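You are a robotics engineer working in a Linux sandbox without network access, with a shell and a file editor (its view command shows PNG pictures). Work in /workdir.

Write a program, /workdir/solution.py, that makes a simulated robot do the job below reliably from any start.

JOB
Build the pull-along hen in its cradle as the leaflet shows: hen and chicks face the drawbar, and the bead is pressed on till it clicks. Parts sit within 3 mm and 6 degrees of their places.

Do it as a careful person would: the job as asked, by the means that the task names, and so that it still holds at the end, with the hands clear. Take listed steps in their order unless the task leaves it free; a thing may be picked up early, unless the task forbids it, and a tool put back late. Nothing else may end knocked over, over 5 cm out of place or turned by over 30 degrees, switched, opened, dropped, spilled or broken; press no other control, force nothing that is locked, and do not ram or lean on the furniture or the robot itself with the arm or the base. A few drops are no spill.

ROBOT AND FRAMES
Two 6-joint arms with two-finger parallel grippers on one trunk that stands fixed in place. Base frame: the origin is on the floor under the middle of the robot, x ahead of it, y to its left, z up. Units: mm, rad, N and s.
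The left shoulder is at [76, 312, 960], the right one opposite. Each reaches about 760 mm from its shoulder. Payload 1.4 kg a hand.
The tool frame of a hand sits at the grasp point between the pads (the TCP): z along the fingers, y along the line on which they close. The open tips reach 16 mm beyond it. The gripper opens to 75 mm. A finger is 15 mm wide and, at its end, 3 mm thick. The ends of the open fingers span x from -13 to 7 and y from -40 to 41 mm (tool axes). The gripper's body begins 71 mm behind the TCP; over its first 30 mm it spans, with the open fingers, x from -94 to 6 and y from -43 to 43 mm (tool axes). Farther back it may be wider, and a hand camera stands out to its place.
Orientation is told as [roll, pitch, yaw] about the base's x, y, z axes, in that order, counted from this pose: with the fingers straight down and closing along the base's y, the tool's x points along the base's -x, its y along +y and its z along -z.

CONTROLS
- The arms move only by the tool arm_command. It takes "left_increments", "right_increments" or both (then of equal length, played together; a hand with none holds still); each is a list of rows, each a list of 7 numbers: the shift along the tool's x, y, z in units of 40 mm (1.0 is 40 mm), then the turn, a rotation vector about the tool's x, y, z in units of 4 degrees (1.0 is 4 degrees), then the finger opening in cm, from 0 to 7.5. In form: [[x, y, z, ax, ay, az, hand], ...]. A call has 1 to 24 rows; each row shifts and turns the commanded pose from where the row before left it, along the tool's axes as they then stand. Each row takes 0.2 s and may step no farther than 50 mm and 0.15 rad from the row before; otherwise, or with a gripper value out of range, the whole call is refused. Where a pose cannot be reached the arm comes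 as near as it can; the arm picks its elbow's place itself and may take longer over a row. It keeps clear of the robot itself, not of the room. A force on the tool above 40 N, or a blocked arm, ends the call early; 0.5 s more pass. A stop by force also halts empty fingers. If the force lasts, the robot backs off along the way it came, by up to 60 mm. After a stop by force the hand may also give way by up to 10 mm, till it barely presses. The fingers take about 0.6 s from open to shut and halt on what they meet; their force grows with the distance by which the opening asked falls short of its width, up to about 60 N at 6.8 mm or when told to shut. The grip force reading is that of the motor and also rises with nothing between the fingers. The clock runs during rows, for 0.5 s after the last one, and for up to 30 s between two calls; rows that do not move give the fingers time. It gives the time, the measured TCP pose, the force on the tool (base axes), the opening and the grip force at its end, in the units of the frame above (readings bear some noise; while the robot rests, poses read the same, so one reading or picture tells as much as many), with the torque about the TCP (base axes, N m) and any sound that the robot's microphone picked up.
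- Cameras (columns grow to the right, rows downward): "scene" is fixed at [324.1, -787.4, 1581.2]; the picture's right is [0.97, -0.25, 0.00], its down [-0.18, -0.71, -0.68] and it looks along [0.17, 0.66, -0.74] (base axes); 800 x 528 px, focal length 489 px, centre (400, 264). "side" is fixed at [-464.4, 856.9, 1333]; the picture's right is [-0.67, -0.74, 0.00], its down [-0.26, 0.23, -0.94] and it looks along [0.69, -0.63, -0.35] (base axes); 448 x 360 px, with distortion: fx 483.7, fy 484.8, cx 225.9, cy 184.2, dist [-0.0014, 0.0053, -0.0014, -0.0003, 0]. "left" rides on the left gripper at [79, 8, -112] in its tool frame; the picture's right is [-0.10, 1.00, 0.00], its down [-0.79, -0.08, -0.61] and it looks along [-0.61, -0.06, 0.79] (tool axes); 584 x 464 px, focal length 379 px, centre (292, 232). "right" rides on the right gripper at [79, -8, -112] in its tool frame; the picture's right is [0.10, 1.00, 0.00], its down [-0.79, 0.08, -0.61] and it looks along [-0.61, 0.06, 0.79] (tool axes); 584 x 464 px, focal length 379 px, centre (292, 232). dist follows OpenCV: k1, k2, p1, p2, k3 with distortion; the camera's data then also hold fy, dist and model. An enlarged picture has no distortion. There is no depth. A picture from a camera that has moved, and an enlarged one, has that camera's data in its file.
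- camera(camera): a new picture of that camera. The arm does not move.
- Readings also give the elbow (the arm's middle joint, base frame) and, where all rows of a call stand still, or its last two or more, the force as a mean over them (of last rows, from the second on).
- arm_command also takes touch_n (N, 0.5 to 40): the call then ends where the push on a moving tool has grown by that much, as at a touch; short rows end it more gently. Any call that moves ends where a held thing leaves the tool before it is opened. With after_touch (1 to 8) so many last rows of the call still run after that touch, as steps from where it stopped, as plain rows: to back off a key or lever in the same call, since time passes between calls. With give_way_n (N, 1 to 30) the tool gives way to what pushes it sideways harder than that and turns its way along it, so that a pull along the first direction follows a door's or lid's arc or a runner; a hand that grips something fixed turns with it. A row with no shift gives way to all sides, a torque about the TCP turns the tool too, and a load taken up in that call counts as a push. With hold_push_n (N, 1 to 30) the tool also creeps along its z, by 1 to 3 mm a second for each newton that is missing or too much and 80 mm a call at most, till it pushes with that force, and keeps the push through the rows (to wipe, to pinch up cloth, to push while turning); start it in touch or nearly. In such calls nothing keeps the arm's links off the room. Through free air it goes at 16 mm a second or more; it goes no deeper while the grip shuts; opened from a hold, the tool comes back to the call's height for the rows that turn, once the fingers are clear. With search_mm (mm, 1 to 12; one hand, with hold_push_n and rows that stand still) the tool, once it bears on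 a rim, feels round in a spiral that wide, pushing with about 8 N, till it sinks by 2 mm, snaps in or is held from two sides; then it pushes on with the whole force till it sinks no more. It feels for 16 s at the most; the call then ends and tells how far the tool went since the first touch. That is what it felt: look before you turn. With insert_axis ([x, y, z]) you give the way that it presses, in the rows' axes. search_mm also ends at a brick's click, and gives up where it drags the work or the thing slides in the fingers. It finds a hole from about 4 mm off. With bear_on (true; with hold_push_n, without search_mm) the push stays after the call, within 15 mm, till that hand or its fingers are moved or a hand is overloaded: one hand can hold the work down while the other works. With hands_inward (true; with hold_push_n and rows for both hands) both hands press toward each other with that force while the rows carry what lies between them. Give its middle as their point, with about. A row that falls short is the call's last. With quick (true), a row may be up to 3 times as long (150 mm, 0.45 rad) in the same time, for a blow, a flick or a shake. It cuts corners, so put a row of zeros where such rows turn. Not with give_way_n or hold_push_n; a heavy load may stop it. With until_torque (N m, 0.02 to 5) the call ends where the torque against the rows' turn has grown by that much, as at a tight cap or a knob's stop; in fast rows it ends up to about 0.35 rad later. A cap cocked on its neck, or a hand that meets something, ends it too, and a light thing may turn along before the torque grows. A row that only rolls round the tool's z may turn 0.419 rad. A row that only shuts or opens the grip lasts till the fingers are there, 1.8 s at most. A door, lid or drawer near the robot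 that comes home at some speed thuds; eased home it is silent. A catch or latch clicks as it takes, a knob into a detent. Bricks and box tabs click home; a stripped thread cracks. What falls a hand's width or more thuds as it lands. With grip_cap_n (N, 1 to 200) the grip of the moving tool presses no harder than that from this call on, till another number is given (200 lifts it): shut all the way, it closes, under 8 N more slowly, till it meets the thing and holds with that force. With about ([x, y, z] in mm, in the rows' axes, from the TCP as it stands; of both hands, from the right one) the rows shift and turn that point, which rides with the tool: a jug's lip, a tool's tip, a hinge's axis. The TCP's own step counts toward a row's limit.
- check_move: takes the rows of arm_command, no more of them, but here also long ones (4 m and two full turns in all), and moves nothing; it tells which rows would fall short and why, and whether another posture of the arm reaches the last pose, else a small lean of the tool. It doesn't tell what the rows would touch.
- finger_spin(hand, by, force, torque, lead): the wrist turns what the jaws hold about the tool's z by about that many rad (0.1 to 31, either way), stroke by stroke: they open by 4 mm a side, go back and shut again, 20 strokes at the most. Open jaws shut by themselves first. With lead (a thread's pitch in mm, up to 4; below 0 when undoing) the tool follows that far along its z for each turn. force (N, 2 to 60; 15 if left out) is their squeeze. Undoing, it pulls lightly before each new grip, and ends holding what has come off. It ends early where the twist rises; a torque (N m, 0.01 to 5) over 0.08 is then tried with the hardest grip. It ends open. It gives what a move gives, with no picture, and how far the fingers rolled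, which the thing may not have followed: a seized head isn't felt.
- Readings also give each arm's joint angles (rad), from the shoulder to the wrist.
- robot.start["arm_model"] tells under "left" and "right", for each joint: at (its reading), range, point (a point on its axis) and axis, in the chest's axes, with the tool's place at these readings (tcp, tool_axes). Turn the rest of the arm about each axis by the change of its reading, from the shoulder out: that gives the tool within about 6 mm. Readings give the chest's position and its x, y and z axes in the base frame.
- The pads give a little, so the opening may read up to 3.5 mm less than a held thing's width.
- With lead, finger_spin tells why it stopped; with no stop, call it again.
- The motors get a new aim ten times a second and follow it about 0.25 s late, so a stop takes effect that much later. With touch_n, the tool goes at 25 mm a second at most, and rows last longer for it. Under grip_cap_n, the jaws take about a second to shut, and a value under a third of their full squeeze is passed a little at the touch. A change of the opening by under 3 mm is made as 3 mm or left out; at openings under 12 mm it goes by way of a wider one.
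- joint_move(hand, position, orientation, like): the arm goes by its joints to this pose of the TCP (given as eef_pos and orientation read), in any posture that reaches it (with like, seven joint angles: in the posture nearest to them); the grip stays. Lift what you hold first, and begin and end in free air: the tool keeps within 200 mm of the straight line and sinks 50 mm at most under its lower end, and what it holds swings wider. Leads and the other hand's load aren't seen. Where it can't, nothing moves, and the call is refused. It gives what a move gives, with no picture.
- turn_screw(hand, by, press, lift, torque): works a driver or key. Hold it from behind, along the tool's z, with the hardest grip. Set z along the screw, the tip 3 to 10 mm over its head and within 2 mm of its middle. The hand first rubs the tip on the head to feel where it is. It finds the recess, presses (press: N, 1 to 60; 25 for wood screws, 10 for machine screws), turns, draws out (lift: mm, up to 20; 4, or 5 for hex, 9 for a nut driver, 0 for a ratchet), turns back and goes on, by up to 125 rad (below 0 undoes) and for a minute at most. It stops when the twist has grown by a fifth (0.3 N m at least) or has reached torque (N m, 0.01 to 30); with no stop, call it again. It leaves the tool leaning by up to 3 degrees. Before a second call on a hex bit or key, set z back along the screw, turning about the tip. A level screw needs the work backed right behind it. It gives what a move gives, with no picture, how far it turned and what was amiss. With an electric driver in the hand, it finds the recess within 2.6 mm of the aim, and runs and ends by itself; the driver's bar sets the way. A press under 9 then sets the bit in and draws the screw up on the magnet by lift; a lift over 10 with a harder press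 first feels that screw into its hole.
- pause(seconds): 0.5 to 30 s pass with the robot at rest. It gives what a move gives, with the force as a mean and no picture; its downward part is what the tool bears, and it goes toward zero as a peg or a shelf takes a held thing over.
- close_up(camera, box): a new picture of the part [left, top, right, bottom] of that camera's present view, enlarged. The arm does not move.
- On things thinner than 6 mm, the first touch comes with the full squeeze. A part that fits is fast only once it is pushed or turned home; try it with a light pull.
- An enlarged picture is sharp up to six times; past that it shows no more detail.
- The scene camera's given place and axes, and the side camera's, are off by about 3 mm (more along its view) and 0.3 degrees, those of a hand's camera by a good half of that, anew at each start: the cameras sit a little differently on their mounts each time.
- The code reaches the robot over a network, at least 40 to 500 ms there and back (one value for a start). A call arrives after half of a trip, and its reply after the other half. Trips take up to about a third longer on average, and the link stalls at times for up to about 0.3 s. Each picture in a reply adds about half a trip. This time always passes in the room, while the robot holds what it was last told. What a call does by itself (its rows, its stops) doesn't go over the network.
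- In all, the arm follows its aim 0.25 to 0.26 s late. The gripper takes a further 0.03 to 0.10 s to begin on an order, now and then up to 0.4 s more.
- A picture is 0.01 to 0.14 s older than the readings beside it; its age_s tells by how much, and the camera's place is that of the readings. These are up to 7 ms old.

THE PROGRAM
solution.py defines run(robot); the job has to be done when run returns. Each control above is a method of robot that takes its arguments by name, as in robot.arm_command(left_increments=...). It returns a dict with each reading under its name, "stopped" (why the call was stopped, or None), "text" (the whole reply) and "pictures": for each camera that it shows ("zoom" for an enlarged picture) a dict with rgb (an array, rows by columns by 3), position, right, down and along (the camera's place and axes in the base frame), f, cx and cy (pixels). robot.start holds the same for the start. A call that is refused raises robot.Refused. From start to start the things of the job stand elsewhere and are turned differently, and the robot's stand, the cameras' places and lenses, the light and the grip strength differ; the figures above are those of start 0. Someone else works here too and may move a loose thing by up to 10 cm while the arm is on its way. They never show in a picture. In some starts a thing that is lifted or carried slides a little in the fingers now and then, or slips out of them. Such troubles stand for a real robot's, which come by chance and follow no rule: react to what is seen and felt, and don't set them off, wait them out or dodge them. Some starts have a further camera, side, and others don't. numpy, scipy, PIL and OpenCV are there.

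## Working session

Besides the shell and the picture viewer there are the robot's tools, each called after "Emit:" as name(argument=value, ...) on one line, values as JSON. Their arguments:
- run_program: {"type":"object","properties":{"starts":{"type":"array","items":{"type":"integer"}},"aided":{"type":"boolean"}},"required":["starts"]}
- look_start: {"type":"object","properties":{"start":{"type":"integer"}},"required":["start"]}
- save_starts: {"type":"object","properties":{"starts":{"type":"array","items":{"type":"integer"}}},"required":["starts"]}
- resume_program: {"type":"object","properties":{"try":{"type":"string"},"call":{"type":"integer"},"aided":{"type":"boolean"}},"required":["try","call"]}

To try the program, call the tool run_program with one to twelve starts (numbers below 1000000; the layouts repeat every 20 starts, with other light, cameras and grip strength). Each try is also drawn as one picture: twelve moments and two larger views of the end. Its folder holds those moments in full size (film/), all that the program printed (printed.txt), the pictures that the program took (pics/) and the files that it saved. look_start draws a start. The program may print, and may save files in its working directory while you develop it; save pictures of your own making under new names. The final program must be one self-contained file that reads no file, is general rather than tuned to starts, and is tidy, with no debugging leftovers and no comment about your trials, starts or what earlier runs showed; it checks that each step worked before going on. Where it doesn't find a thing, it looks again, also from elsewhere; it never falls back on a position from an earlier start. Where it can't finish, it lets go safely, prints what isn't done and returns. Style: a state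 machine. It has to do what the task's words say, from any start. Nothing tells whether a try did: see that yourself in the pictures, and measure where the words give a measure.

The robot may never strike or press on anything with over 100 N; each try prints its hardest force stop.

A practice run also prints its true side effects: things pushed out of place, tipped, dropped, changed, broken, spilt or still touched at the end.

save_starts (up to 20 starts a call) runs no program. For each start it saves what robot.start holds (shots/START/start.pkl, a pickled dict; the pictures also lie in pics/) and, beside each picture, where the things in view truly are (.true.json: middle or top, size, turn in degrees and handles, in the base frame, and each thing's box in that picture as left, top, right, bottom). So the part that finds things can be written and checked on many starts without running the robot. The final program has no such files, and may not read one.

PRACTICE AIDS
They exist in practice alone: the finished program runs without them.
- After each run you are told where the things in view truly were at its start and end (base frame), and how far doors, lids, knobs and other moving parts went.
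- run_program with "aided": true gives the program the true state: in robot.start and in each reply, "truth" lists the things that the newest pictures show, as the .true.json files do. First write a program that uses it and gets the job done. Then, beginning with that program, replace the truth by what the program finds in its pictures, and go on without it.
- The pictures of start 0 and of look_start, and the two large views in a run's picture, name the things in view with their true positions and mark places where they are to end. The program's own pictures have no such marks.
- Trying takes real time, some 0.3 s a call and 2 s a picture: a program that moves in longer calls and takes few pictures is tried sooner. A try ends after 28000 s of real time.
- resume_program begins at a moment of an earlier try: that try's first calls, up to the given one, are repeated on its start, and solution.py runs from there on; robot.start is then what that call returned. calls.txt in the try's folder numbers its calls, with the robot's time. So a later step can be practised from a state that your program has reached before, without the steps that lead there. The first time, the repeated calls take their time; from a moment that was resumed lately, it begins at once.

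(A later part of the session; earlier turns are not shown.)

```bash
cd /workdir && cat src/a_math.py src/c_shape.py
```

```text
import itertools
from collections import Counter
from enum import Enum, auto
from functools import cached_property, lru_cache

import cv2
import numpy as np
from scipy.linalg import block_diag
from scipy.sparse.csgraph import dijkstra
from scipy.spatial import cKDTree
from scipy.spatial.distance import cdist
from scipy.spatial.transform import Rotation

X, Y, Z = np.eye(3)
DEGREE = np.pi / 180


# ---------------------------------------------------------------- frames

def unit(v):
    v = np.asarray(v, float)
    return v / np.linalg.norm(v, axis=-1, keepdims=True)


def rot(vec):
    return cv2.Rodrigues(np.asarray(vec, float))[0]


def rotvec(R):
    return Rotation.from_matrix(R).as_rotvec()


def turn(axis, degrees):
    return rot(unit(axis) * degrees * DEGREE)


def frame(p=(0, 0, 0), R=None):
    T = np.eye(4)
    T[:3, 3] = p
    if R is not None:
        T[:3, :3] = R
    return T


def inv(T):
    return frame(-T[:3, :3].T @ T[:3, 3], T[:3, :3].T)


def place(T, points):
    return np.asarray(points, float) @ T[:3, :3].T + T[:3, 3]


def shifted(T, by):
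    """T after a shift along the axes in which it is given."""
    T = T.copy()
    T[..., :3, 3] += by
    return T


def nudged(T, step):
    """T after a shift and a turn, both along its own axes."""
    return T @ frame(step[:3], rot(step[3:]))


def offset(A, B):
    """The step that takes A to B, along A's axes."""
    D = inv(A) @ B
    return np.r_[D[:3, 3], rotvec(D[:3, :3])]


def apart(A, B):
    """Distance (mm) and angle (degrees) between two frames."""
    d = offset(A, B)
    return np.linalg.norm(d[:3]), np.linalg.norm(d[3:]) / DEGREE


def between(A, B, share):
    return nudged(A, offset(A, B) * share)


def yaw_of(T):
    return np.arctan2(T[1, 0] - T[0, 1], T[0, 0] + T[1, 1]) / DEGREE


def spread(mm, degrees):
    """Standard deviations of a frame's shift and turn."""
    return np.r_[np.ones(3) * mm, np.ones(3) * degrees * DEGREE]


def twists(T):
    """Turns a small step along T's own axes into a twist about the origin."""
    R = T[:3, :3]
    return np.block([[R, np.cross(T[:3, 3], R.T).T], [np.zeros((3, 3)), R]])


# ---------------------------------------------------------------- shapes

PAINTS = {
    "green": (84, 120, 60), "red": (150, 38, 28), "walnut": (74, 44, 32),
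    "beech": (172, 122, 74), "birch": (160, 132, 88), "board": (150, 112, 64),
    "teal": (32, 98, 84), "orange": (172, 78, 22), "blue": (42, 58, 116),
    "yellow": (170, 138, 24), "bead": (52, 88, 118), "cradle": (140, 92, 54),
    "dark": (36, 34, 34),
}
PAINT_NAMES = list(PAINTS)


def inset(outline, by):
    """An outline with every side moved to its left."""
    along = unit(np.roll(outline, -1, 0) - outline)
    left = np.c_[-along[:, 1], along[:, 0]]
    before = np.roll(left, 1, 0)
    return outline + by * (left + before) / np.maximum(1 + (left * before).sum(1), 0.4)[:, None]


def wound(outline, sense):
    p = np.asarray(outline, float)
    area = np.sum(p[:, 0] * np.roll(p[:, 1], -1) - p[:, 1] * np.roll(p[:, 0], -1))
    return p if area * sense > 0 else p[::-1]


def oblong(x, y, width, length):
    return np.array([(-1, -1), (1, -1), (1, 1), (-1, 1)]) * [width / 2, length / 2] + [x, y]


def circle(x, y, radius, count=20):
    a = np.arange(count) * 2 * np.pi / count
    return np.c_[x + radius * np.cos(a), y + radius * np.sin(a)]


def thinned(points, cell):
    return points[np.unique(np.round(points / cell), axis=0, return_index=True)[1]]


GRAIN = 2.0
UPRIGHT = frame(R=np.column_stack([Y, Z, X]))


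class Shape:
    """Painted faces of a thing, in its own frame. Plain faces only hide things."""

    def __init__(self):
        self.points, self.loops, self.paints, self.plain = [], [], [], []

    def _ring(self, outline, height, at):
        first = len(self.points)
        self.points.extend(place(at, np.c_[outline, np.full(len(outline), height)]))
        return np.arange(first, len(self.points))

    def _face(self, loops, paint, plain):
        self.loops.append(loops)
        self.paints.append(PAINT_NAMES.index(paint))
        self.plain.append(plain)

    def _walls(self, rings, paint, plain):
        paints = [paint] * len(rings) if isinstance(paint, str) else paint
        for a, b, colour in zip(rings, rings[1:], paints):
            for i in range(len(a)):
                self._face([np.array([a[i - 1], a[i], b[i], b[i - 1]])], colour, plain)

    def slab(self, paint, outline, low, high, bevel=0.0, holes=(), at=np.eye(4), plain=False):
        """An outline drawn out along z; holes are (outline, chamfer) pairs."""
        ends = []
        for edge, cut in [(wound(outline, 1), bevel)] + [(wound(h, -1), c) for h, c in holes]:
            levels = [(edge, low), (edge, high)]
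            if cut:
                small = inset(edge, cut)
                levels = [(small, low), (edge, low + cut), (edge, high - cut), (small, high)]
            rings = [self._ring(o, z, at) for o, z in levels]
            self._walls(rings, paint, plain)
            ends.append((rings[0][::-1], rings[-1]))
        for loops in zip(*ends):
            self._face(list(loops), paint, plain)
        return self

    def loft(self, paint, sections, at=np.eye(4), plain=False, tube=False):
        """Outlines at rising heights, joined; a tube's last one joins its first."""
        rings = [self._ring(o, z, at) for o, z in sections]
        self._walls(rings + rings[:1] if tube else rings, paint, plain)
        if not tube:
            ends = (paint, paint) if isinstance(paint, str) else (paint[0], paint[-1])
            self._face([rings[0][::-1]], ends[0], plain)
            self._face([rings[-1]], ends[1], plain)
        return self

    def turned(self, paint, profile, count=20, **how):
        return self.loft(paint, [(circle(0, 0, r, count), z) for r, z in profile], **how)

    def done(self):
        self.points = np.array(self.points)
        self.paints, self.plain = np.array(self.paints), np.array(self.plain)
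        rims = [self.points[loops[0]] for loops in self.loops]
        self.anchors = np.array([p.mean(0) for p in rims])
        self.normals = unit([np.cross(p - c, np.roll(p, -1, 0) - c).sum(0) + 1e-12
                             for p, c in zip(rims, self.anchors)])
        owner = {(a, b): face for face, loops in enumerate(self.loops)
                 for loop in loops for a, b in zip(loop, np.roll(loop, -1))}
        edges = np.array([(a, b, face, owner[b, a]) for (a, b), face in owner.items() if a < b])
        self.edges, self.edge_faces = edges[:, :2], edges[:, 2:]
        self.sharp = (self.normals[edges[:, 2]] * self.normals[edges[:, 3]]).sum(1) < 0.85
        self.middle = (self.points.min(0) + self.points.max(0)) / 2
        self.radius = np.linalg.norm(self.points - self.middle, axis=1).max()
        return self

    @cached_property
    def cloud(self):
        """Points all over the surface, about GRAIN apart."""
        found = [np.linspace(a, b, int(np.linalg.norm(b - a) / GRAIN * 1.3) + 2)
                 for a, b in self.points[self.edges]]
        for loops, anchor, normal in zip(self.loops, self.anchors, self.normals):
            side = self.points[loops[0][1]] - self.points[loops[0][0]]
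            face = frame(anchor, tool_axes(normal, side))
            flat = [place(inv(face), self.points[loop])[:, :2] / GRAIN for loop in loops]
            low = flat[0].min(0)
            mask = np.zeros(np.ceil(flat[0].max(0) - low).astype(int)[::-1] * 4 + 1, np.uint8)
            cv2.fillPoly(mask, [np.round((p - low) * 4).astype(np.int32) for p in flat], 1)
            v, u = np.nonzero(mask[2::4, 2::4])
            found.append(place(face, np.c_[u + 0.5 + low[0], v + 0.5 + low[1], 0 * u] * GRAIN))
        return thinned(np.concatenate(found), 0.6 * GRAIN)

    @cached_property
    def sparse(self):
        return thinned(self.cloud, 3 * GRAIN)
```

```bash
cd /workdir && cat src/e_vision.py src/f_belief.py
```

```text
# ---------------------------------------------------------------- seeing

NEAR = 12.0
OPPONENT = np.array([[0.45, 0.65, 0.35], [1.0, -1.0, 0.0], [0.4, 0.4, -0.8]], np.float32)


def hues(rgb):
    """Two numbers for a colour's kind and strength, and its brightness. Bright paint looks paler."""
    r, g, b = np.moveaxis(np.asarray(rgb, np.float32), -1, 0)
    light = (r + g + b) / 3
    scale = (1 + light / 110) / (3 * light + 24)
    return np.stack([(r - g) * scale, (r + g - 2 * b) * 0.58 * scale, light], -1)


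PAINT_HUES = hues(list(PAINTS.values()))


def likeness(colour, paint):
    """How well hues match paints, 0 to 1. Glare weakens a colour, and shade says little of it."""
    u, v, light = np.moveaxis(colour, -1, 0)
    aim_u, aim_v, aim_light = np.moveaxis(PAINT_HUES[paint], -1, 0)
    strength, noise = np.hypot(aim_u, aim_v), 0.025 + 2.4 / (light + 5)
    along = (u * aim_u + v * aim_v) / strength - strength
    across = (u * aim_v - v * aim_u) / strength
    misfit = ((along / (noise + np.where(along < 0, 0.25, 0.35) * strength)) ** 2
              + (across / (0.8 * noise + 0.09 * strength)) ** 2
              + (np.maximum(light - aim_light - 55, 0) / 22) ** 2)
    return (1 + misfit / 6) ** -4


class View:
    """A picture, with the camera's place in whatever frame the things are given in."""

    def __init__(self, picture, pose=None, balance=(1, 1, 1)):
        self.rgb = picture["rgb"].astype(np.float32) * np.asarray(balance, np.float32)
        self.height, self.width = self.rgb.shape[:2]
        self.f = picture["f"]
        self.centre = np.array([picture["cx"], picture["cy"]]) - 0.5
        self.pose = camera_pose(picture) if pose is None else pose

    def pixels(self, points):
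        """Pixels of points in the camera's frame."""
        return self.centre + self.f * points[..., :2] / np.maximum(points[..., 2:], 1e-3)

    def project(self, points):
        return self.pixels(place(inv(self.pose), points))

    def on_level(self, pixels, height):
        rays = np.c_[(pixels - self.centre) / self.f, np.ones(len(pixels))] @ self.pose[:3, :3].T
        eye = self.pose[:3, 3]
        return eye + rays * ((height - eye[2]) / np.minimum(rays[:, 2], -1e-6))[:, None]

    def inside(self, pixels, margin=3):
        return np.all((pixels >= margin) & (pixels < [self.width - margin, self.height - margin]), -1)

    def sample(self, pixels):
        flat = pixels.reshape(len(pixels), -1, 2).astype(np.float32)
        got = cv2.remap(self.rgb, flat, None, cv2.INTER_LINEAR, borderMode=cv2.BORDER_REPLICATE)
        return got.reshape(pixels.shape[:-1] + (3,))


def camera_pose(picture):
    u, _, vt = np.linalg.svd(np.column_stack([picture[k] for k in ("right", "down", "along")]))
    return frame(picture["position"], u @ vt)


def in_front(loop):
    """The part of a polygon that lies before the camera."""
    kept = []
    for a, b in zip(loop, np.roll(loop, -1, 0)):
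        if a[2] >= NEAR:
            kept.append(a)
        if (a[2] >= NEAR) != (b[2] >= NEAR):
            kept.append(a + (b - a) * (NEAR - a[2]) / (b[2] - a[2]))
    return np.array(kept).reshape(-1, 3)


class Drawing:
    """What a view should show of some bodies, each a (shape, pose) pair."""

    def __init__(self, view, bodies, chosen=None, backdrop=None):
        self.view, self.bodies = view, bodies
        if backdrop is None:
            self.nearness = np.zeros((view.height, view.width), np.float32)
            self.face = np.zeros((view.height, view.width), np.int32)
            self.planes, self.owners, self.paints = [np.array([[0, 0, -1, -1e9]])], [[-1]], [[-1]]
        else:
            self.nearness, self.face = backdrop.nearness.copy(), backdrop.face.copy()
            self.planes, self.owners, self.paints = [backdrop.planes], [backdrop.owners], [backdrop.paints]
        self.across = ((np.arange(view.width) - view.centre[0]) / view.f).astype(np.float32)
        self.down = ((np.arange(view.height) - view.centre[1]) / view.f).astype(np.float32)
        for number in range(len(bodies)) if chosen is None else chosen:
            self._draw(number, bodies[number][0], inv(view.pose) @ bodies[number][1])
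        self.planes, self.owners, self.paints = map(np.concatenate, (self.planes, self.owners, self.paints))

    def _draw(self, number, shape, T):
        view = self.view
        points = place(T, shape.points)
        pixels = view.pixels(points)
        whole = points[:, 2].min() >= NEAR
        if points[:, 2].max() < NEAR or (whole and (
                np.any(pixels.max(0) < 0) or np.any(pixels.min(0) > [view.width, view.height]))):
            return
        normals = shape.normals @ T[:3, :3].T
        reach = (normals * place(T, shape.anchors)).sum(1)
        first = sum(len(planes) for planes in self.planes)
        self.planes.append(np.c_[normals, reach])
        self.owners.append(np.full(len(reach), number))
        self.paints.append(shape.paints)
        fixed = np.round(np.clip(pixels, -1e6, 1e6) * 16).astype(np.int32)
        for face in np.nonzero(reach < -1e-6)[0]:
            loops = shape.loops[face]
            if whole or points[loops[0], 2].min() >= NEAR:
                polygons = [fixed[loop] for loop in loops]
            else:
                polygons = [np.round(view.pixels(in_front(points[loop])) * 16).astype(np.int32)
                            for loop in loops]
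                polygons = [p for p in polygons if len(p)]
                if not polygons:
                    continue
            u, v, w, h = cv2.boundingRect(polygons[0])
            u0, v0 = max(u >> 4, 0), max(v >> 4, 0)
            u1, v1 = min(((u + w) >> 4) + 2, view.width), min(((v + h) >> 4) + 2, view.height)
            if u0 >= u1 or v0 >= v1:
                continue
            mask = np.zeros((v1 - v0, u1 - u0), np.uint8)
            corner = np.array([u0 << 4, v0 << 4], np.int32)
            cv2.fillPoly(mask, [p - corner for p in polygons], 1, shift=4)
            a, b, c = (normals[face] / reach[face]).tolist()
            near = a * self.across[u0:u1] + (b * self.down[v0:v1, None] + c)
            np.minimum(near, 1 / max(points[loops[0], 2].min(), NEAR), out=near)
            box = np.s_[v0:v1, u0:u1]
            wins = (near > self.nearness[box]) & mask.view(bool)
            self.nearness[box][wins] = near[wins]
            self.face[box][wins] = first + face

    def at(self, pixels):
        """The face that lies in front at each pixel."""
        u, v = np.moveaxis(np.round(np.clip(pixels, -1, 1e5)).astype(int), -1, 0)
        return self.face[np.clip(v, 0, self.view.height - 1), np.clip(u, 0, self.view.width - 1)]

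    def edges(self, number, spacing=5.0, most=700):
        """Points along the edges of one body that should be seen, as a dict of arrays."""
        view = self.view
        shape, pose = self.bodies[number]
        T = inv(view.pose) @ pose
        points = place(T, shape.points)
        facing = ((shape.normals @ T[:3, :3].T) * place(T, shape.anchors)).sum(1) < 0
        first, second = facing[shape.edge_faces].T
        chosen = np.nonzero(((first != second) | (first & second & shape.sharp))
                            & ~shape.plain[shape.edge_faces[:, 0]])[0]
        ends = points[shape.edges[chosen]]
        length = np.linalg.norm(ends[:, 1] - ends[:, 0], axis=1)
        seen = np.linalg.norm(np.diff(view.pixels(ends), axis=1)[:, 0], axis=1)
        seen = np.minimum(seen, length * view.f / 40)
        count = np.where(seen < 2.0, 0, np.maximum(1, np.round(seen / spacing))).astype(int)
        edge = np.repeat(chosen, count)
        share = np.concatenate([(np.arange(n) + 0.5) / n for n in count if n] + [np.zeros(0)])
        a, b = points[shape.edges[edge, 0]], points[shape.edges[edge, 1]]
        p = a + (b - a) * share[:, None]
        pixel = view.pixels(p)
        tangent = unit(view.pixels(p + 1e-3 * (b - a)) - pixel + 1e-12)
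        flipped = ~first[edge]
        normal = np.c_[-tangent[:, 1], tangent[:, 0]] * np.where(flipped, -1, 1)[:, None]
        paint = shape.paints[shape.edge_faces[edge, flipped.astype(int)]]
        outline = first[edge] != second[edge]
        inner, outer = pixel - 2.0 * normal, pixel + 2.0 * normal
        beyond = self.paints[self.at(outer)]
        good = (p[:, 2] > 2 * NEAR) & view.inside(pixel) & (self.owners[self.at(inner)] == number)
        for side in (-4.5, -1.5, 1.5, 4.5):
            probe = pixel + side * normal
            plane = self.planes[self.at(probe)]
            clear = (plane[:, :3] * p).sum(1) - plane[:, 3] > -0.15 - (abs(side) + 1) * p[:, 2] / view.f
            good &= clear | ((abs(side) > 2) & (self.owners[self.at(probe)] == number))
        kept = np.nonzero(good)[0]
        kept = kept[np.linspace(0, len(kept) - 1, min(most, len(kept))).astype(int)]
        found = dict(point=place(inv(T), p), pixel=pixel, normal=normal, paint=paint, depth=p[:, 2],
                     outline=outline & (beyond != paint), edge=edge, share=share)
        return {key: value[kept] for key, value in found.items()}


def edge_scores(view, edges, reach, blur=1.0):
    """For each edge point, how much like that edge the picture is at steps across it."""
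    step = 0.5 * blur
    side = int(np.ceil(reach / step)) + 8
    steps = np.arange(-side, side + 1) * step
    normal = edges["normal"]
    tangent = np.c_[normal[:, 1], -normal[:, 0]]
    line = edges["pixel"][:, None] + steps[None, :, None] * normal[:, None]
    colour = np.mean([view.sample(line + t * blur * tangent[:, None]) for t in (-1.5, 0, 1.5)], 0)
    taps = np.arange(-4, 5, dtype=np.float32)
    kernel = taps * np.exp(-taps ** 2 / (2 * 1.5 ** 2))
    slope = cv2.filter2D(colour @ OPPONENT.T, -1, kernel[None] / np.abs(kernel).sum() * 2)
    strength = np.linalg.norm(slope, axis=2)[:, 8:-8]
    hue = hues(cv2.blur(colour, (3, 1)))
    match = likeness(hue, edges["paint"][:, None])
    inner, outer = match[:, 3:-13], match[:, 13:-3]
    contrast = strength / (colour.mean(2)[:, 8:-8] * 0.08 + 5)
    score = np.tanh(contrast) * (0.08 + inner)
    score *= np.where(edges["outline"][:, None], 0.45 + np.maximum(inner - outer, 0), 0.1 + 0.6 * outer)
    return steps[8:-8], strength, score


def edge_candidates(view, edges, reach, blur=1.0, keep=3):
    """The best few places across each edge point where an edge is seen, and their scores."""
    steps, strength, score = edge_scores(view, edges, reach + blur, blur)
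    before, here, after = strength[:, :-2], strength[:, 1:-1], strength[:, 2:]
    score = score[:, 1:-1] * ((here >= before) & (here > after))
    where = steps[1:-1] + 0.25 * blur * (before - after) / np.minimum(before - 2 * here + after, -1e-6)
    best = np.argsort(-score, 1)[:, :keep]
    return np.take_along_axis(where, best, 1), np.take_along_axis(score, best, 1)


def best_shift(view, edges, reach, stride=2.0, blur=1.5):
    """The shift in the picture that lays an outline best on what is seen."""
    chosen = np.nonzero(edges["outline"])[0]
    chosen = chosen[np.linspace(0, len(chosen) - 1, min(160, len(chosen))).astype(int)]
    steps = np.arange(-int(reach / stride), int(reach / stride) + 1) * stride
    shifts = np.stack(np.meshgrid(steps, steps), -1).reshape(-1, 2)
    shifts = shifts[np.linalg.norm(shifts, axis=1) <= reach]
    at = edges["pixel"][chosen, None] + shifts
    across = max(2.0, stride) * edges["normal"][chosen, None]
    inner, outer = view.sample(at - across), view.sample(at + across)
    paint = edges["paint"][chosen, None]
    contrast = np.linalg.norm((inner - outer) @ OPPONENT.T, axis=2) / (inner.mean(2) * 0.15 + 10)
    within, without = likeness(hues(inner), paint), likeness(hues(outer), paint)
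    score = np.tanh(contrast) * (0.08 + within) * (0.45 + np.maximum(within - without, 0))
    total = score.mean(0) * (1 - 0.2 * (shifts ** 2).sum(1) / reach ** 2)
    return shifts[total.argmax()]


def motion_rows(view, T, edges):
    """How each edge point moves across its edge (px) with a small step of the body's frame T."""
    C = inv(view.pose) @ T
    p = place(C, edges["point"])
    pull = np.c_[edges["normal"], -(edges["normal"] * p[:, :2]).sum(1) / p[:, 2]] * view.f / p[:, 2:]
    pull = pull @ C[:3, :3]
    return np.c_[pull, np.cross(edges["point"], pull)]


def match(where, score, moved, width):
    """Each edge point's miss (px) to its likeliest candidate, and that match's weight."""
    miss = where - moved[:, None]
    merit = score / (1 + (miss / width) ** 2) ** 2
    best = merit.argmax(1)[:, None]
    return np.take_along_axis(miss, best, 1)[:, 0], np.take_along_axis(merit, best, 1)[:, 0]


class Fit:
    """Lays some bodies, which move as one, on the edges seen in a view.

    pivot is a frame that moves with them, and covariance tells how far it may be off along its
    own axes. The result is pose, where the pivot is seen; information and pull are what the
    picture alone says about it; support is the share of the outline that was found.
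    """

    def __init__(self, view, bodies, movers, pivot, covariance):
        self.view, self.bodies, self.movers = view, bodies, list(movers)
        self.prior = np.linalg.inv(covariance)
        self.start = self.pose = pivot
        self.information, self.pull = np.zeros((6, 6)), np.zeros(6)
        self.expected, self.count, self.support = 0, 0, 0.0
        self.backdrop = Drawing(view, bodies, set(range(len(bodies))) - set(self.movers))
        edges = self._edges()
        self.expected = int(edges["outline"].sum())
        if self.expected < 6:
            return
        rows = motion_rows(view, pivot, edges)
        doubt = np.sqrt(np.percentile(((rows @ covariance) * rows).sum(1), 80))
        if doubt > 4:
            self._jump(edges, rows, min(3 * doubt, 90))
        stages = [(12, 1.5, 3.5)] * (1 + (doubt > 12)) + [(6, 1.2, 2.0), (3, 1.0, 0.8)]
        for reach, blur, width in stages:
            if doubt > reach / 6 or reach < 10:
                self._refine(edges if self.pose is pivot else self._edges(), reach, blur, width)

    def _edges(self):
        motion = self.pose @ inv(self.start)
        bodies = [(shape, motion @ T if i in self.movers else T)
                  for i, (shape, T) in enumerate(self.bodies)]
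        drawing = Drawing(self.view, bodies, self.movers, self.backdrop)
        parts = [drawing.edges(i) for i in self.movers]
        for i, edges in zip(self.movers, parts):
            edges["point"] = place(inv(self.pose) @ bodies[i][1], edges["point"])
        return {key: np.concatenate([p[key] for p in parts]) for key in parts[0]}

    def _step(self, information, pull):
        return np.linalg.solve(information + self.prior, pull + self.prior @ offset(self.pose, self.start))

    def _jump(self, edges, rows, reach):
        shift = best_shift(self.view, edges, reach, max(2.0, reach / 18))
        weight = 2.0 / len(rows)
        self.pose = nudged(self.pose, self._step(weight * rows.T @ rows,
                                                 weight * rows.T @ (edges["normal"] @ shift)))

    def _refine(self, edges, reach, blur, width):
        if width > 3:
            edges = {key: value[edges["outline"]] for key, value in edges.items()}
        if edges["outline"].sum() < 4:
            self.count, self.support = 0, 0.0
            return
        where, score = edge_candidates(self.view, edges, reach, blur)
        rows = motion_rows(self.view, self.pose, edges)
        # A whole outline may seem a little too wide or too narrow; that tells nothing of its distance.
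        swell = edges["outline"] * np.hypot(0.3, 0.08 * self.view.f / edges["depth"])
        moved = np.zeros(len(rows))
        for blur_of_match in np.geomspace(0.7 * reach, width, 7):
            miss, merit = match(where, score, moved, blur_of_match)
            weight = 0.5 * merit / (0.5 * blur_of_match + 0.4) ** 2
            seen = miss + moved
            link, size = rows.T @ (weight * swell), 1 + weight @ swell ** 2
            information = rows.T @ (rows * weight[:, None]) - np.outer(link, link) / size
            pull = rows.T @ (weight * seen) - link * (weight @ (swell * seen)) / size
            step = self._step(information, pull)
            moved = rows @ step
            moved += swell * (weight @ (swell * (seen - moved))) / size
        self.information = information
        self.pull = pull + information @ offset(self.start, self.pose)
        self.pose = nudged(self.pose, step)
        hit = match(where, score, moved, 2.0)[1] > 0.12
        self.count = int((hit & edges["outline"]).sum())
        self.support = self.count / edges["outline"].sum()


# ---------------------------------------------------------------- estimating

class Belief:
    """One Kalman filter over the errors of the arms, the cameras and the things."""

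    def __init__(self):
        self.x, self.P = np.zeros(0), np.zeros((0, 0))

    def add(self, sigma):
        self.x = np.r_[self.x, np.zeros(len(sigma))]
        self.P = block_diag(self.P, np.diag(sigma ** 2))
        return np.arange(len(self.x) - len(sigma), len(self.x))

    def fade(self, index, keep, sigma):
        """Keeps a share of what is known of some errors, and adds new doubt."""
        keep = np.ones(len(index)) * keep
        self.x[index] *= keep
        self.P[index] *= keep[:, None]
        self.P[:, index] *= keep
        self.P[index, index] += sigma ** 2

    def restate(self, index, rows):
        """Lets some errors stand for a sum of others from now on."""
        change = np.eye(len(self.x))
        change[index] = rows
        self.P = change @ self.P @ change.T
        self.x[index] = 0

    def learn(self, rows, information, pull, floor):
        """Takes in a measurement of rows @ x that is never better than floor."""
        damping = np.linalg.inv(np.eye(len(rows)) + information * floor ** 2)
        information, pull = damping @ information, damping @ pull
        across = self.P @ rows.T
        gain = across @ np.linalg.inv(np.eye(len(rows)) + information @ rows @ across)
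        self.x += gain @ pull
        self.P -= gain @ information @ across.T
        self.P = (self.P + self.P.T) / 2


class Node:
    """A frame that rides on another, or on the floor, at a roughly known place."""

    def __init__(self, belief, parent, base, sigma):
        self.belief, self.parent, self.base = belief, parent, base
        self.index = belief.add(sigma)

    def put(self, parent, base, sigma):
        self.parent, self.base = parent, base
        self.belief.fade(self.index, 0, sigma)

    def loosen(self, sigma):
        self.base, self.belief.x[self.index] = self.local, 0
        self.belief.fade(self.index, 1, sigma)

    def pass_to(self, parent):
        """Rides on another frame from now on, where it is."""
        pose = self.pose
        self.belief.restate(self.index, relative_rows(self, parent, pose))
        self.parent, self.base = parent, pose if parent is None else inv(parent.pose) @ pose

    @property
    def local(self):
        return nudged(self.base, self.belief.x[self.index])

    @property
    def pose(self):
        return self.local if self.parent is None else self.parent.pose @ self.local

    def rows(self):
        """How the frame's twist follows the errors."""
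        rows = np.zeros((6, len(self.belief.x))) if self.parent is None else self.parent.rows()
        rows[:, self.index] += twists(self.pose)
        return rows


def relative_rows(node, other, at):
    """How a frame on one node moves against another node with the errors, along its own axes."""
    return twists(inv(at)) @ (node.rows() - (0 if other is None else other.rows()))


def doubt_between(node, other, at):
    rows = relative_rows(node, other, at)
    return rows @ node.belief.P @ rows.T
```

```bash
cd /workdir && cat src/b_kin.py src/g_arm.py src/h_cell.py
```

```text
# ---------------------------------------------------------------- kinematics

HAND_DOWN = np.diag([-1.0, 1.0, -1.0])
UPPER_ARM, FOREARM, WRIST_LINK = 264.0, 252.24, 74.0
SHOULDER_OUT, ELBOW_ZERO = 20.0, 0.2402
TCP_FROM_WRIST = np.array([44.0, 0.0, 166.3])
JOINT_RANGE = np.array([[-2.583, 3.019], [-1.535, 2.059], [0.035, 3.054],
                        [-1.535, 1.535], [0.2, 2.94], [-2.059, 2.059]])


def tool_axes(direction, closing):
    """Tool axes with the fingers along a direction, closing as near as may be along another."""
    z = unit(direction)
    y = unit(closing - z * (np.asarray(closing) @ z))
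    return np.column_stack([np.cross(y, z), y, z])


class Chain:
    """The links of one arm: joint angles to tool pose and back."""

    def __init__(self, side, foot):
        self.sign = 1.0 if side == "left" else -1.0
        self.foot = np.asarray(foot, float)

    def joints(self, q):
        """A point on each joint's axis, the axes, and the tool's frame."""
        c, s = np.cos(q[0]), -self.sign * np.sin(q[0])
        out, across = np.array([c, s, 0.0]), np.array([-s, c, 0.0])
        pitch = q[1] + q[2] + q[3]
        upper, fore, link, fifth = (out * np.sin(a) + Z * np.cos(a) for a in
                                    (q[1], q[1] + q[2] - ELBOW_ZERO, pitch, pitch + np.pi / 2))
        shoulder = self.foot + SHOULDER_OUT * out
        elbow = shoulder + UPPER_ARM * upper
        bend = elbow + FOREARM * fore
        wrist = bend + WRIST_LINK * link
        z = link * np.sin(q[4]) - self.sign * across * np.cos(q[4])
        y = link * np.cos(q[4]) * self.sign + across * np.sin(q[4])
        c, s = np.cos(q[5]), -self.sign * np.sin(q[5])
        R = np.column_stack([fifth * c + y * s, y * c - fifth * s, z])
        return (np.array([self.foot, shoulder, elbow, bend, wrist, wrist]),
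                np.array([-self.sign * Z, across, across, across, -self.sign * fifth, -self.sign * z]),
                frame(wrist + R @ TCP_FROM_WRIST, R))

    def tool(self, q):
        return self.joints(q)[2]

    def solve(self, T, zeros=0.0):
        """Joint angles for tool poses, and the room (mm) left to the nearest limit."""
        x, y, z = T[..., :3, 0], T[..., :3, 1], T[..., :3, 2]
        wrist = T[..., :3, 3] - T[..., :3, :3] @ TCP_FROM_WRIST - self.foot
        heading = np.arctan2(wrist[..., 1], wrist[..., 0])
        c, s = np.cos(heading), np.sin(heading)
        x_out, y_out, z_out, reach = (v[..., 0] * c + v[..., 1] * s for v in (x, y, z, wrist))
        pitch = np.arctan2(z_out, z[..., 2]) % (2 * np.pi)
        r = reach - SHOULDER_OUT - WRIST_LINK * np.sin(pitch)
        h = wrist[..., 2] - WRIST_LINK * np.cos(pitch)
        span = np.hypot(r, h)
        elbow = np.arccos(np.clip((span ** 2 - UPPER_ARM ** 2 - FOREARM ** 2)
                                  / (2 * UPPER_ARM * FOREARM), -1, 1))
        upper = np.arctan2(r, h) - np.arctan2(FOREARM * np.sin(elbow),
                                              UPPER_ARM + FOREARM * np.cos(elbow))
        roll = np.arctan2(y[..., 2] * np.sin(pitch) - y_out * np.cos(pitch),
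                          x_out * np.cos(pitch) - x[..., 2] * np.sin(pitch))
        lean = np.arccos(np.clip(self.sign * (z[..., 0] * s - z[..., 1] * c), -1, 1))
        q = np.stack([-self.sign * heading, upper, elbow + ELBOW_ZERO,
                      pitch - upper - elbow - ELBOW_ZERO, lean, -self.sign * roll], -1) - zeros
        slack = np.minimum(q - JOINT_RANGE[:, 0], JOINT_RANGE[:, 1] - q)
        return q, np.minimum(UPPER_ARM + FOREARM - span, 110 * slack.min(-1))


# ---------------------------------------------------------------- moving

ARM_FOOT = np.array([60.0, 300.0, 0.0])
MID_POSTURE = np.array([0.3, 0.7, 1.2, 0.9, 1.57, 0.0])
JOINT_ZERO_SIGMA = np.array([1.0, 1.0, 1.0, 2.5, 2.5, 3.0]) * DEGREE
JOINT_WANDER = np.array([0.04, 0.03, 0.03, 0.05, 0.07, 0.06]) * DEGREE
JOINT_SAG = np.array([0.0, 1.05, 0.5, -0.5, 0.0, 0.0]) * DEGREE
JOINT_PLAY = 0.125 * DEGREE
FOOT_TILT, WRIST_SAG = -1.75 * DEGREE, 0.85 * DEGREE
ROW_UNITS = np.array([40, 40, 40, 4 * DEGREE, 4 * DEGREE, 4 * DEGREE])
WIDE_OPEN = 75.0


class Setback(Exception):
    """A step did not go as planned."""


class Arm:
    """One arm. Its poses are where the tool truly is: the readings, less the errors learnt so far."""

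    def __init__(self, robot, belief, side):
        self.robot, self.belief, self.side = robot, belief, side
        foot = robot.start["chest position"] + ARM_FOOT * [1, 1 if side == "left" else -1, 1]
        self.chain = Chain(side, np.round(foot))
        self.index = belief.add(np.r_[JOINT_WANDER, JOINT_ZERO_SIGMA, np.full(12, 0.35 * DEGREE),
                                      spread(4, 0.3), spread(1.5, 0.25), spread(1.5, 0.25)])
        self.q, self.play, self.aim, self.other = None, 0.0, None, None
        self.heard = ""
        self.note(robot.start)
        self.opening, self.home = self.gap, self.q

    def note(self, reply):
        axes = Rotation.from_euler("xyz", reply[self.side + "_orientation"]).as_matrix() @ HAND_DOWN
        self.read = frame(reply[self.side + "_eef_pos"], axes)
        self.gap = reply[self.side + "_finger_gap"]
        q = self.chain.solve(self.read)[0]
        if self.q is not None:
            self.play = np.clip(self.play + q[0] - self.q[0], -JOINT_PLAY, JOINT_PLAY)
            keep = np.exp(-np.abs(q - self.q).max() / 0.15)
            self.belief.fade(self.index[:6], keep, JOINT_WANDER * np.sqrt(1 - keep ** 2))
        self.q = q

    def _model(self, q, play):
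        """The true tool frame as seen from the read one, and its twist for each error."""
        x = self.belief.x[self.index]
        _, axes, read = self.chain.joints(q)
        waves = np.array([np.ones(6), np.ones(6), np.sin(q) - np.sin(MID_POSTURE),
                          np.cos(q) - np.cos(MID_POSTURE)])
        bent = q + JOINT_SAG + (x[:24].reshape(4, 6) * waves).sum(0)
        bent[0] -= play
        bent[4] += WRIST_SAG * (read[1, 2] * -axes[4, 0] + read[0, 2] * axes[4, 1])
        points, axes, T = self.chain.joints(bent)
        screws = np.c_[np.cross(points, axes), axes].T
        mounts = [frame(points[0])] + [frame(points[k], tool_axes(points[k] - points[k - 1], axes[1]))
                                       for k in (2, 4)]
        columns = np.hstack([screws * wave for wave in waves] + [twists(M) for M in mounts])
        twist = columns[:, 24:] @ x[24:] + columns[:, 28] * FOOT_TILT
        true = frame(T[:3, 3] + twist[:3] + np.cross(twist[3:], T[:3, 3]), rot(twist[3:]) @ T[:3, :3])
        return inv(read) @ true, columns

    @property
    def pose(self):
        return self.read @ self._model(self.q, self.play)[0]

    def rows(self):
        rows = np.zeros((6, len(self.belief.x)))
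        rows[:, self.index] = self._model(self.q, self.play)[1]
        return rows

    def pose_at(self, q):
        return self.chain.tool(q) @ self._model(q, 0.0)[0]

    def reading_for(self, T, play=0.0, rounds=3):
        read = T
        for _ in range(rounds):
            read = T @ inv(self._model(self.chain.solve(read)[0], play)[0])
        return read

    def solve(self, T):
        """Joint readings for a true pose, and the room left to the arm's limits."""
        return self.chain.solve(self.reading_for(T, rounds=2))

    def reach(self, tools):
        """The same, more roughly, for many poses at once."""
        x = self.belief.x[self.index]
        foot = frame(self.chain.foot)
        lean = nudged(foot, x[24:30] + [0, 0, 0, 0, FOOT_TILT, 0]) @ inv(foot)
        return self.chain.solve(inv(lean) @ tools, x[6:12] + JOINT_SAG)

    def _send(self, steps, **options):
        rows = [[*(step / ROW_UNITS), self.opening / 10] for step in steps]
        reply = self.robot.arm_command(**{self.side + "_increments": rows}, **options)
        self.note(reply)
        self.other.note(reply)
        self.heard += reply["text"]
        if reply["stopped"]:
            self.aim = None
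            raise Setback(f"the {self.side} arm was stopped: {reply['stopped']}")

    def drive(self, readings, pace=30.0, pressing=False):
        """Moves through poses given as readings, by at most pace mm a row, and comes to rest.

        While pressing, the next move starts from the pose that was asked for, not the one reached.
        """
        here, steps = self.read if self.aim is None else self.aim, []
        for goal in readings:
            distance, angle = apart(here, goal)
            count = int(max(1, np.ceil(max(distance / pace, angle / min(8.0, pace / 4)))))
            way = [between(here, goal, k / count) for k in range(count + 1)]
            steps += [offset(a, b) for a, b in zip(way, way[1:])]
            here = goal
        steps += [np.zeros(6)] * 2
        for first in range(0, len(steps), 24):
            self._send(steps[first:first + 24])
        self.aim = here if pressing else None

    def go(self, *poses, **how):
        """Moves in straight lines, taking up the play of the first joint where it turns back."""
        readings, play = [], self.play
        heading = self.q[0] - play
        for T in poses:
            wanted = self.solve(T)[0][0]
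            if abs(wanted - heading) > 0.35 * JOINT_PLAY:
                play, heading = JOINT_PLAY * np.sign(wanted - heading), wanted
            readings.append(self.reading_for(T, play))
        self.drive(readings, **how)

    def miss(self, T, point=(0, 0, 0)):
        """How far a point on the tool is from where it would be at T."""
        return place(self.pose, point) - place(T, point)

    def settle(self, T, point=(0, 0, 0), within=0.6, tries=5, pace=10.0):
        """Goes to a pose, and again as long as friction leaves the tool off it."""
        for _ in range(tries):
            if np.linalg.norm(self.miss(T, point)) < within and apart(self.pose, T)[1] < 1.5 * within:
                break
            self.go(T, pace=pace)
        return np.linalg.norm(self.miss(T, point))

    def relax(self):
        """Stops pressing."""
        if self.aim is not None:
            self.drive([self.read])

    def spread_to(self, opening):
        self.opening = float(np.clip(opening, 0, WIDE_OPEN))
        self._send([np.zeros(6)], grip_cap_n=200)

    def shut(self, force):
        self.opening = 0.0
        self._send([np.zeros(6)], grip_cap_n=force)
        self._send([np.zeros(6)] * 2)


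# ---------------------------------------------------------------- the cell

TABLE, WINDOW = 740.0, 65.0
TABLE_GREY = np.array([165.0, 161.0, 156.0])
PICTURE_FLOOR = spread(0.12, 0.05)
STILL, SHIFTED = spread(0.3, 0.2), spread(3, 6)


def on_table(mm, degrees):
    """The spread of something that can only slide and turn on its base."""
    return spread([mm, mm, 0.03 * min(mm, 10)], [0.02, 0.02, degrees])


class Thing(Node):
    """A part or a fixture, with its shape."""

    def __init__(self, belief, kind, parent, base, sigma):
        super().__init__(belief, parent, base, sigma)
        self.kind, self.shape = kind, SHAPES[kind]
        self.known, self.seat = True, None
        self.wander = SHIFTED


class Camera(Node):
    def __init__(self, belief, name, picture, arm=None):
        if arm is None:
            super().__init__(belief, None, camera_pose(picture), spread([3, 3, 6], 0.4))
        else:
            super().__init__(belief, arm, inv(arm.read) @ camera_pose(picture), spread(2, 0.3))
        self.name, self.balance = name, None
        self.lens = View(picture)

    def view(self, picture):
        if self.balance is None:
            self.balance = white_balance(View(picture, self.pose))
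        return View(picture, self.pose, (1, 1, 1) if self.balance is None else self.balance)


def white_balance(view):
    """Gains that make the table grey, or None if too little of it is seen."""
    spots = np.array([(x, y, TABLE) for x in range(350, 760, 10) for y in range(-600, 450, 10)])
    pixels = view.project(spots)
    pixels = pixels[view.inside(pixels)]
    if len(pixels) < 200:
        return None
    colours = view.sample(pixels[:, None])[:, 0]
    colours = colours[(np.linalg.norm(hues(colours)[:, :2], axis=1) < 0.28)
                      & (colours.mean(1) > 0.6 * np.percentile(colours.mean(1), 80))]
    if len(colours) < 100:
        return None
    grey = np.median(colours, 0)
    return TABLE_GREY / grey


class Cell:
    """The robot, the things on the table, and what is known of them."""

    def __init__(self, robot):
        self.robot, self.belief = robot, Belief()
        self.arms = {side: Arm(robot, self.belief, side) for side in ("left", "right")}
        self.arms["left"].other, self.arms["right"].other = self.arms["right"], self.arms["left"]
        self.cameras = {name: Camera(self.belief, name, picture, self.arms.get(name))
                        for name, picture in robot.start["pictures"].items()}
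        self.things = []

    def add(self, kind, parent, base, sigma):
        self.things.append(Thing(self.belief, kind, parent, base, sigma))
        return self.things[-1]

    def riding_on(self, node):
        """A thing and all that it carries."""
        return [node] + [t for child in self.things if child.parent is node for t in self.riding_on(child)]

    def bodies(self):
        """Everything that can be seen, by its owner."""
        owned = [(thing, thing.shape, thing.pose) for thing in self.things if thing.known]
        for arm in self.arms.values():
            owned += [(arm, shape, pose) for shape, pose in arm_bodies(arm)]
        return [owner for owner, _, _ in owned], [(shape, pose) for _, shape, pose in owned]

    def snap(self, name, target=None, window=WINDOW):
        """A new picture; enlarged to so many mm around a point, if one is given."""
        camera = self.cameras[name]
        if target is None:
            return camera, camera.view(self.robot.camera(camera=name)["pictures"][name])
        lens, point = camera.lens, place(inv(camera.pose), target)
        size = np.array([lens.width, lens.height])
        half = size / 2 * np.clip(2 * window * lens.f / max(point[2], 1) / lens.height, 1 / 6, 1)
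        middle = np.clip(lens.pixels(point), half, size - half)
        box = [int(round(v)) for v in (*(middle - half), *(middle + half))]
        return camera, camera.view(self.robot.close_up(camera=name, box=box)["pictures"]["zoom"])

    def fit(self, shot, node, slack=STILL):
        """Looks for a node, with what it carries, near where it should be."""
        camera, view = shot
        view.pose = camera.pose
        owners, bodies = self.bodies()
        group = self.riding_on(node) if isinstance(node, Thing) else [node]
        movers = [i for i, owner in enumerate(owners) if owner in group]
        pivot = node.pose
        return Fit(view, bodies, movers, pivot, 1.5 * doubt_between(node, camera, pivot) + np.diag(slack ** 2))

    def measure(self, shot, node):
        """Fits a node in a picture and learns from it.

        Tells whether it was found there, or None if too little of it would show.
        """
        fit = self.fit(shot, node)
        if fit.expected < 15:
            return None
        if fit.support < 0.88 and isinstance(node, Thing):
            wider = self.fit(shot, node, node.wander)
            if wider.support > max(fit.support + 0.08, 0.72) and wider.count > fit.count:
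                node.loosen(node.wander)
                fit = wider
        if fit.support < 0.65:
            return False
        self.belief.learn(relative_rows(node, shot[0], fit.start), fit.information, fit.pull, PICTURE_FLOOR)
        return True

    def look(self, name, nodes, *zoom):
        shot = self.snap(name, *zoom)
        return [self.measure(shot, node) for node in nodes]


def lineage(thing):
    """A thing and those it rides on, from the bottom up."""
    return (lineage(thing.parent) if isinstance(thing.parent, Thing) else []) + [thing]
```

```bash
cd /workdir && cat src/i_plan.py
```

```text
# ---------------------------------------------------------------- keeping clear

TIP = 16.0
CAMERA_AT = np.array([79.0, 0.0, -112.0])


def finger_at(z):
    """The finger's span along the tool's x, and its inner and outer face, at some z."""
    return [np.interp(-z, -FINGER[:, 0], column) for column in FINGER[:, 1:].T]


def fill_hand():
    """Balls that fill a shut hand: middle, radius, and the way each goes as the hand opens."""
    balls, z = [], TIP - 1.3
    while z > -62:
        back, front, inner, outer = finger_at(z)
        r = (outer - inner) / 2
        for x in np.linspace(back + r, front - 0.8 * r, int((front - back) / (1.3 * r)) + 1):
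            balls += [(x, side * (inner + r), z, 1.05 * r, side) for side in (1, -1)]
        z -= 1.2 * r
    balls += [(x, y, -80, 11, 0) for x in np.linspace(-85, -4, 6) for y in np.linspace(-34, 34, 5)]
    balls += [(x, y, -90, 16, 0) for x in (-80, -44, -9) for y in (-29, 0, 29)]
    balls += [(-44, 0, z, 42, 0) for z in (-125, -160, -195)]
    balls += [(80, y, -112, 17, 0) for y in (-8, 8)] + [(x, 0, -112, 12, 0) for x in (15, 35, 55)]
    return np.array(balls)


HAND = fill_hand()


def hand_balls(tools, gaps):
    """The hand's balls (x, y, z, radius) for some tool poses and openings."""
    local = HAND[:, :3] + np.multiply.outer(np.asarray(gaps) / 2, np.outer(HAND[:, 4], Y))
    middles = local @ np.swapaxes(tools[..., :3, :3], -1, -2) + tools[..., None, :3, 3]
    return np.concatenate([middles, np.broadcast_to(HAND[:, 3:4], middles.shape[:-1] + (1,))], -1)


def limb_balls(arm, q):
    joints = arm.chain.joints(q)[0]
    return np.vstack([np.c_[np.linspace(joints[k], joints[k + 1], count), np.full(count, radius)]
                      for k, count, radius in ((1, 7, 48), (2, 8, 40), (3, 3, 44))])


def arm_balls(arm, tool, gap):
    return np.vstack([hand_balls(tool, gap), limb_balls(arm, arm.chain.solve(tool)[0])])


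def between_balls(these, those):
    """The least distance between two sets of balls; the first may be a stack of sets."""
    far = np.linalg.norm(these[..., None, :3] - those[:, :3], axis=-1)
    return (far - these[..., None, 3] - those[:, 3]).min((-1, -2))


class Obstacles:
    """Some bodies, each a (shape, pose) pair, above a floor."""

    def __init__(self, bodies, floor=TABLE):
        self.floor = floor
        self.fine, self.coarse = (
            cKDTree(np.concatenate([place(pose, getattr(shape, grain)) for shape, pose in bodies]),
                    balanced_tree=False, compact_nodes=False) for grain in ("cloud", "sparse"))

    def clearance(self, balls, most=6.0):
        """The least room around each set of balls."""
        room = np.minimum(balls[..., 2] - balls[..., 3] - self.floor, most)
        radii = balls.reshape(-1, *balls.shape[-2:])[0, :, 3]
        for tree, low, high in ((self.fine, 0, 4), (self.fine, 4, 8), (self.coarse, 8, 20),
                                (self.coarse, 20, 99)):
            chosen = (radii > low) & (radii <= high)
            if chosen.any():
                far = tree.query(balls[..., chosen, :3], eps=0.05,
                                 distance_upper_bound=radii[chosen].max() + most)[0]
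                room[..., chosen] = np.minimum(room[..., chosen], far - radii[chosen])
        return room.min(-1)


# ---------------------------------------------------------------- choosing grips

def slanted(degrees):
    """A direction in the plane of an upright part, from its front round to its top."""
    return turn(X, degrees) @ Y


# For each kind: a point between the pads, the line on which they close, and a cost.
PINCHES = {
    "wheel": [((0, 0, 0), Y, 0), ((3, 0, 2), Y, 0.5), ((3, 0, 6), Y, 1.2), ((0, 0, 21), X, 1.5)],
    "pin": [((0, 0, 27), Y, 0), ((0, 0, 30), Y, 0.5)],
    "bar": [((0, y, z), X, 0.02 * abs(y - 19) + 0.4 * (z - 6)) for y in (6, 19, 32) for z in (6, 7.5, 9)],
    "bead": [((0, 0, 12.5), Y, 0)],
    "hen": [((0, y, z), X, 0) for y, z in ((40, 106), (-20, 66), (18, 72), (44, 60), (-46, 62))]
           + [((x, 5, 46.5), Y, 2) for x in (-19, 19)] + [((0, 45, 105.3), Y, 5)],
    "wing": [((0, y, z), X, 0) for y, z in ((4, 10), (17, 9), (-18, 7), (2, -11), (20, -5), (-14, -5))]
            + [((x, y, z), slanted(a), cost + 0.2 * abs(x)) for x in (-2.5, 0, 2.5) for y, z, a, cost in (
                (-0.6, 8, -9, 1.5), (7.5, -1, 79.5, 1), (6, 1, 105, 1))],
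    "teal": [((0, -2, 44), X, 0), ((0, -1, 26), X, 0.3), ((0, -1, 10), X, 0.5), ((0, -2, 39.4), Y, 1)],
    "orange": [((0, -12, 44), X, 0), ((0, -4, 26), X, 0.3), ((0, -1, 10), X, 0.5),
               ((0, -9.5, 37.4), slanted(21), 1)],
    "blue": [((0, -19, 32), X, 0), ((0, -7, 19), X, 0.3), ((0, -2, 6), X, 0.5),
             ((0, -12, 26), slanted(50), 1), ((0, -8, 20), slanted(33), 1.5)],
    "comb": [((0, 0.4, 13), X, 0), ((0, 0.4, 9.5), Y, 1.5)],
    "chick": [((0, 7.5, 36), X, 0), ((0, 0, 15), X, 0), ((0, 0, 15.5), Y, 2), ((0, 1, 30), slanted(10), 3)],
}
ROUND = ("wheel", "pin", "bead")
GRIP_DEPTHS = ((5.0, 0.6), (10.0, 0.0))


class Grips:
    """Some ways to hold a part: tool frames in its own frame, their widths and their costs."""

    def __init__(self, frames, widths, costs, origins=None):
        self.frames, self.widths, self.costs = np.array(frames), np.array(widths), np.array(costs)
        self.origins = origins


def pad_contacts(points):
    """Where closing fingers meet points given in the tool's axes, and how far from opposite.

    None where a finger would only catch them with its edge or its root.
    """
    x, y, z = points[points[:, 2] < TIP + 0.7].T
    back, front, inner, _ = finger_at(z)
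    within = np.minimum(TIP - z, np.minimum(x - back, front - x))
    faces, patches = [], []
    for side in (1, -1):
        height = np.where(within > -0.7, side * y - inner, -np.inf)
        faces.append(side * height.max())
        patches.append(np.c_[x, z][(height > height.max() - 0.6) & (within > 1.5) & (z > TIP - 32)])
    if len(patches[0]) and len(patches[1]):
        return faces, np.arctan2(cKDTree(patches[0]).query(patches[1])[0].min(), faces[0] - faces[1]) / DEGREE
    return None


@lru_cache(None)
def grips_for(kind):
    """Every approach to every pinch with which the pads get a fair hold."""
    shape, found = SHAPES[kind], []
    for point, closing, cost in PINCHES[kind]:
        start = unit(np.cross(closing, Y if abs(closing[0]) > 0.5 else X))
        for angle, side, (depth, extra) in itertools.product(range(0, 360, 3), (1, -1), GRIP_DEPTHS):
            axes = tool_axes(turn(closing, angle) @ start, side * closing)
            tool = frame(point, axes) @ frame([-0.7 * np.mean(finger_at(TIP - depth)[:2]), 0, depth - TIP])
            x, _, z = place(inv(tool), shape.sparse).T
            if np.any((z < -60) & (x > -100) & ((x < 12) | (z < -90))):
                continue
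            contacts = pad_contacts(place(inv(tool), shape.cloud))
            if contacts and contacts[1] < 27:
                (high, low), skew = contacts
                found.append((tool @ frame([0, (high + low) / 2, 0]), high - low,
                              cost + extra + max(skew - 5, 0) / 7))
    return Grips(*zip(*found))


@lru_cache(None)
def likenesses(kind):
    """The turns that leave a part looking the same."""
    if kind == "wheel":
        return np.array([frame(R=turn(X, a) @ turn(Z, b)) for a in range(0, 360, 12) for b in (0, 180)])
    if kind in ROUND:
        return np.array([frame(R=turn(Z, a)) for a in range(0, 360, 12)])
    if kind == "bar":
        return np.array([frame(), frame([0, 0, 8.9], turn(Y, 180))])
    return np.eye(4)[None]


def nearest_likeness(kind, pose):
    turns = likenesses(kind)
    return turns[(turns[:, :3, :3] * pose[:3, :3]).sum((1, 2)).argmax()]


BACK_OFF, HOVER = 30.0, 5.0
TAKING_PLAY, LEAVING_PLAY = 10.0, 7.0
LEAST_ROOM = 4.0


def strain(arm, tools, ways=(0, 0, 0)):
    """What it costs an arm to work at some tool poses; endless where it cannot."""
    q, room = arm.reach(tools)
    for other in (tools @ frame(-BACK_OFF * Z), shifted(tools, ways)):
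        room = np.minimum(room, arm.reach(other)[1] + 5)
    cost = 0.35 * (q[:, 4] - np.pi / 2) ** 2 + 0.1 * q[:, 5] ** 2 + 0.8 * (1 + tools[:, 2, 2])
    return np.where(room > LEAST_ROOM, cost + 4 * np.exp((LEAST_ROOM - np.maximum(room, 0)) / 8), np.inf)


def least_room(checks, least):
    """The least clearance over some checks, each (obstacles, tool poses, openings)."""
    room = np.full(len(checks[0][1]), 6.0)
    for obstacles, tools, gaps in checks:
        left = room > least
        if left.any():
            room[left] = np.minimum(room[left], obstacles.clearance(hand_balls(tools[left], gaps[left])))
    return room


class Stop:
    """What it costs one arm to take or leave a part somewhere, by grip and by the part's pose.

    ways are the shifts that free the part from those poses.
    Clearance is only worked out when asked for.
    """

    def __init__(self, arm, grips, poses, costs, ways, play, obstacles, least):
        self.grips, self.poses, self.play = grips, poses, play
        self.ways = np.broadcast_to(ways, (len(poses), 3))
        self.obstacles, self.least = obstacles, least
        self.cost = np.full((len(grips.frames), len(poses)), np.inf)
        self.checked = np.zeros(self.cost.shape, bool)
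        for k, pose in enumerate(poses):
            tools = pose @ grips.frames
            sane = (tools[:, 2, 2] < 0.25) & (tools[:, 2] @ [*CAMERA_AT, 1] > TABLE + 18)
            sane[sane] = arm.reach(tools[sane])[1] > LEAST_ROOM
            if sane.any():
                self.cost[sane, k] = strain(arm, tools[sane], self.ways[k])
        self.cost += costs

    def check(self, grips, poses):
        fresh = ~self.checked[grips, poses] & np.isfinite(self.cost[grips, poses])
        grips, poses = grips[fresh], poses[fresh]
        self.checked[grips, poses] = True
        tools, shut = self.poses[poses] @ self.grips.frames[grips], self.grips.widths[grips] - 1.5
        wide = shut + 1.5 + self.play
        room = least_room([(self.obstacles, at, gaps) for at, gaps in (
            (tools, wide), (tools, shut), (tools @ frame(-0.4 * BACK_OFF * Z), wide),
            (tools @ frame(-BACK_OFF * Z), wide), (shifted(tools, self.ways[poses] / 2), shut),
            (shifted(tools, self.ways[poses]), shut))], self.least)
        self.cost[grips, poses] += np.where(room > self.least, 6 * np.exp(-room / 1.6), np.inf)

    def workable(self, rounds=10):
        """The grips that work here, with their costs."""
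        every = np.arange(len(self.cost))
        for _ in range(rounds):
            self.check(every, (self.cost + ~self.checked * 0.5).argmin(1))
        cost = np.where(self.checked, self.cost, np.inf)
        good = np.isfinite(cost.min(1))
        return Grips(self.grips.frames[good], self.grips.widths[good], (self.grips.costs + cost.min(1))[good],
                     cost.argmin(1)[good])


def best_grip(grips, stops, limit=np.inf):
    """The cheapest grip for some stops: its cost, its number, and the pose chosen at each stop."""
    for effort in itertools.count():
        hoped = [stop.cost + ~stop.checked * 0.02 * effort for stop in stops]
        total = grips.costs + sum(cost.min(1) for cost in hoped)
        order = np.argsort(total)[:60]
        order = order[total[order] < limit]
        if not len(order):
            return np.inf, None, None
        chosen = np.array([cost[order].argmin(1) for cost in hoped])
        if all(stop.checked[order[0], pose] for stop, pose in zip(stops, chosen[:, 0])):
            return total[order[0]], order[0], chosen[:, 0]
        left = np.ones(len(order), bool)
        for stop, poses in zip(stops[::-1], chosen[::-1]):
            stop.check(order[left], poses[left])
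            left &= np.isfinite(stop.cost[order, poses])
```

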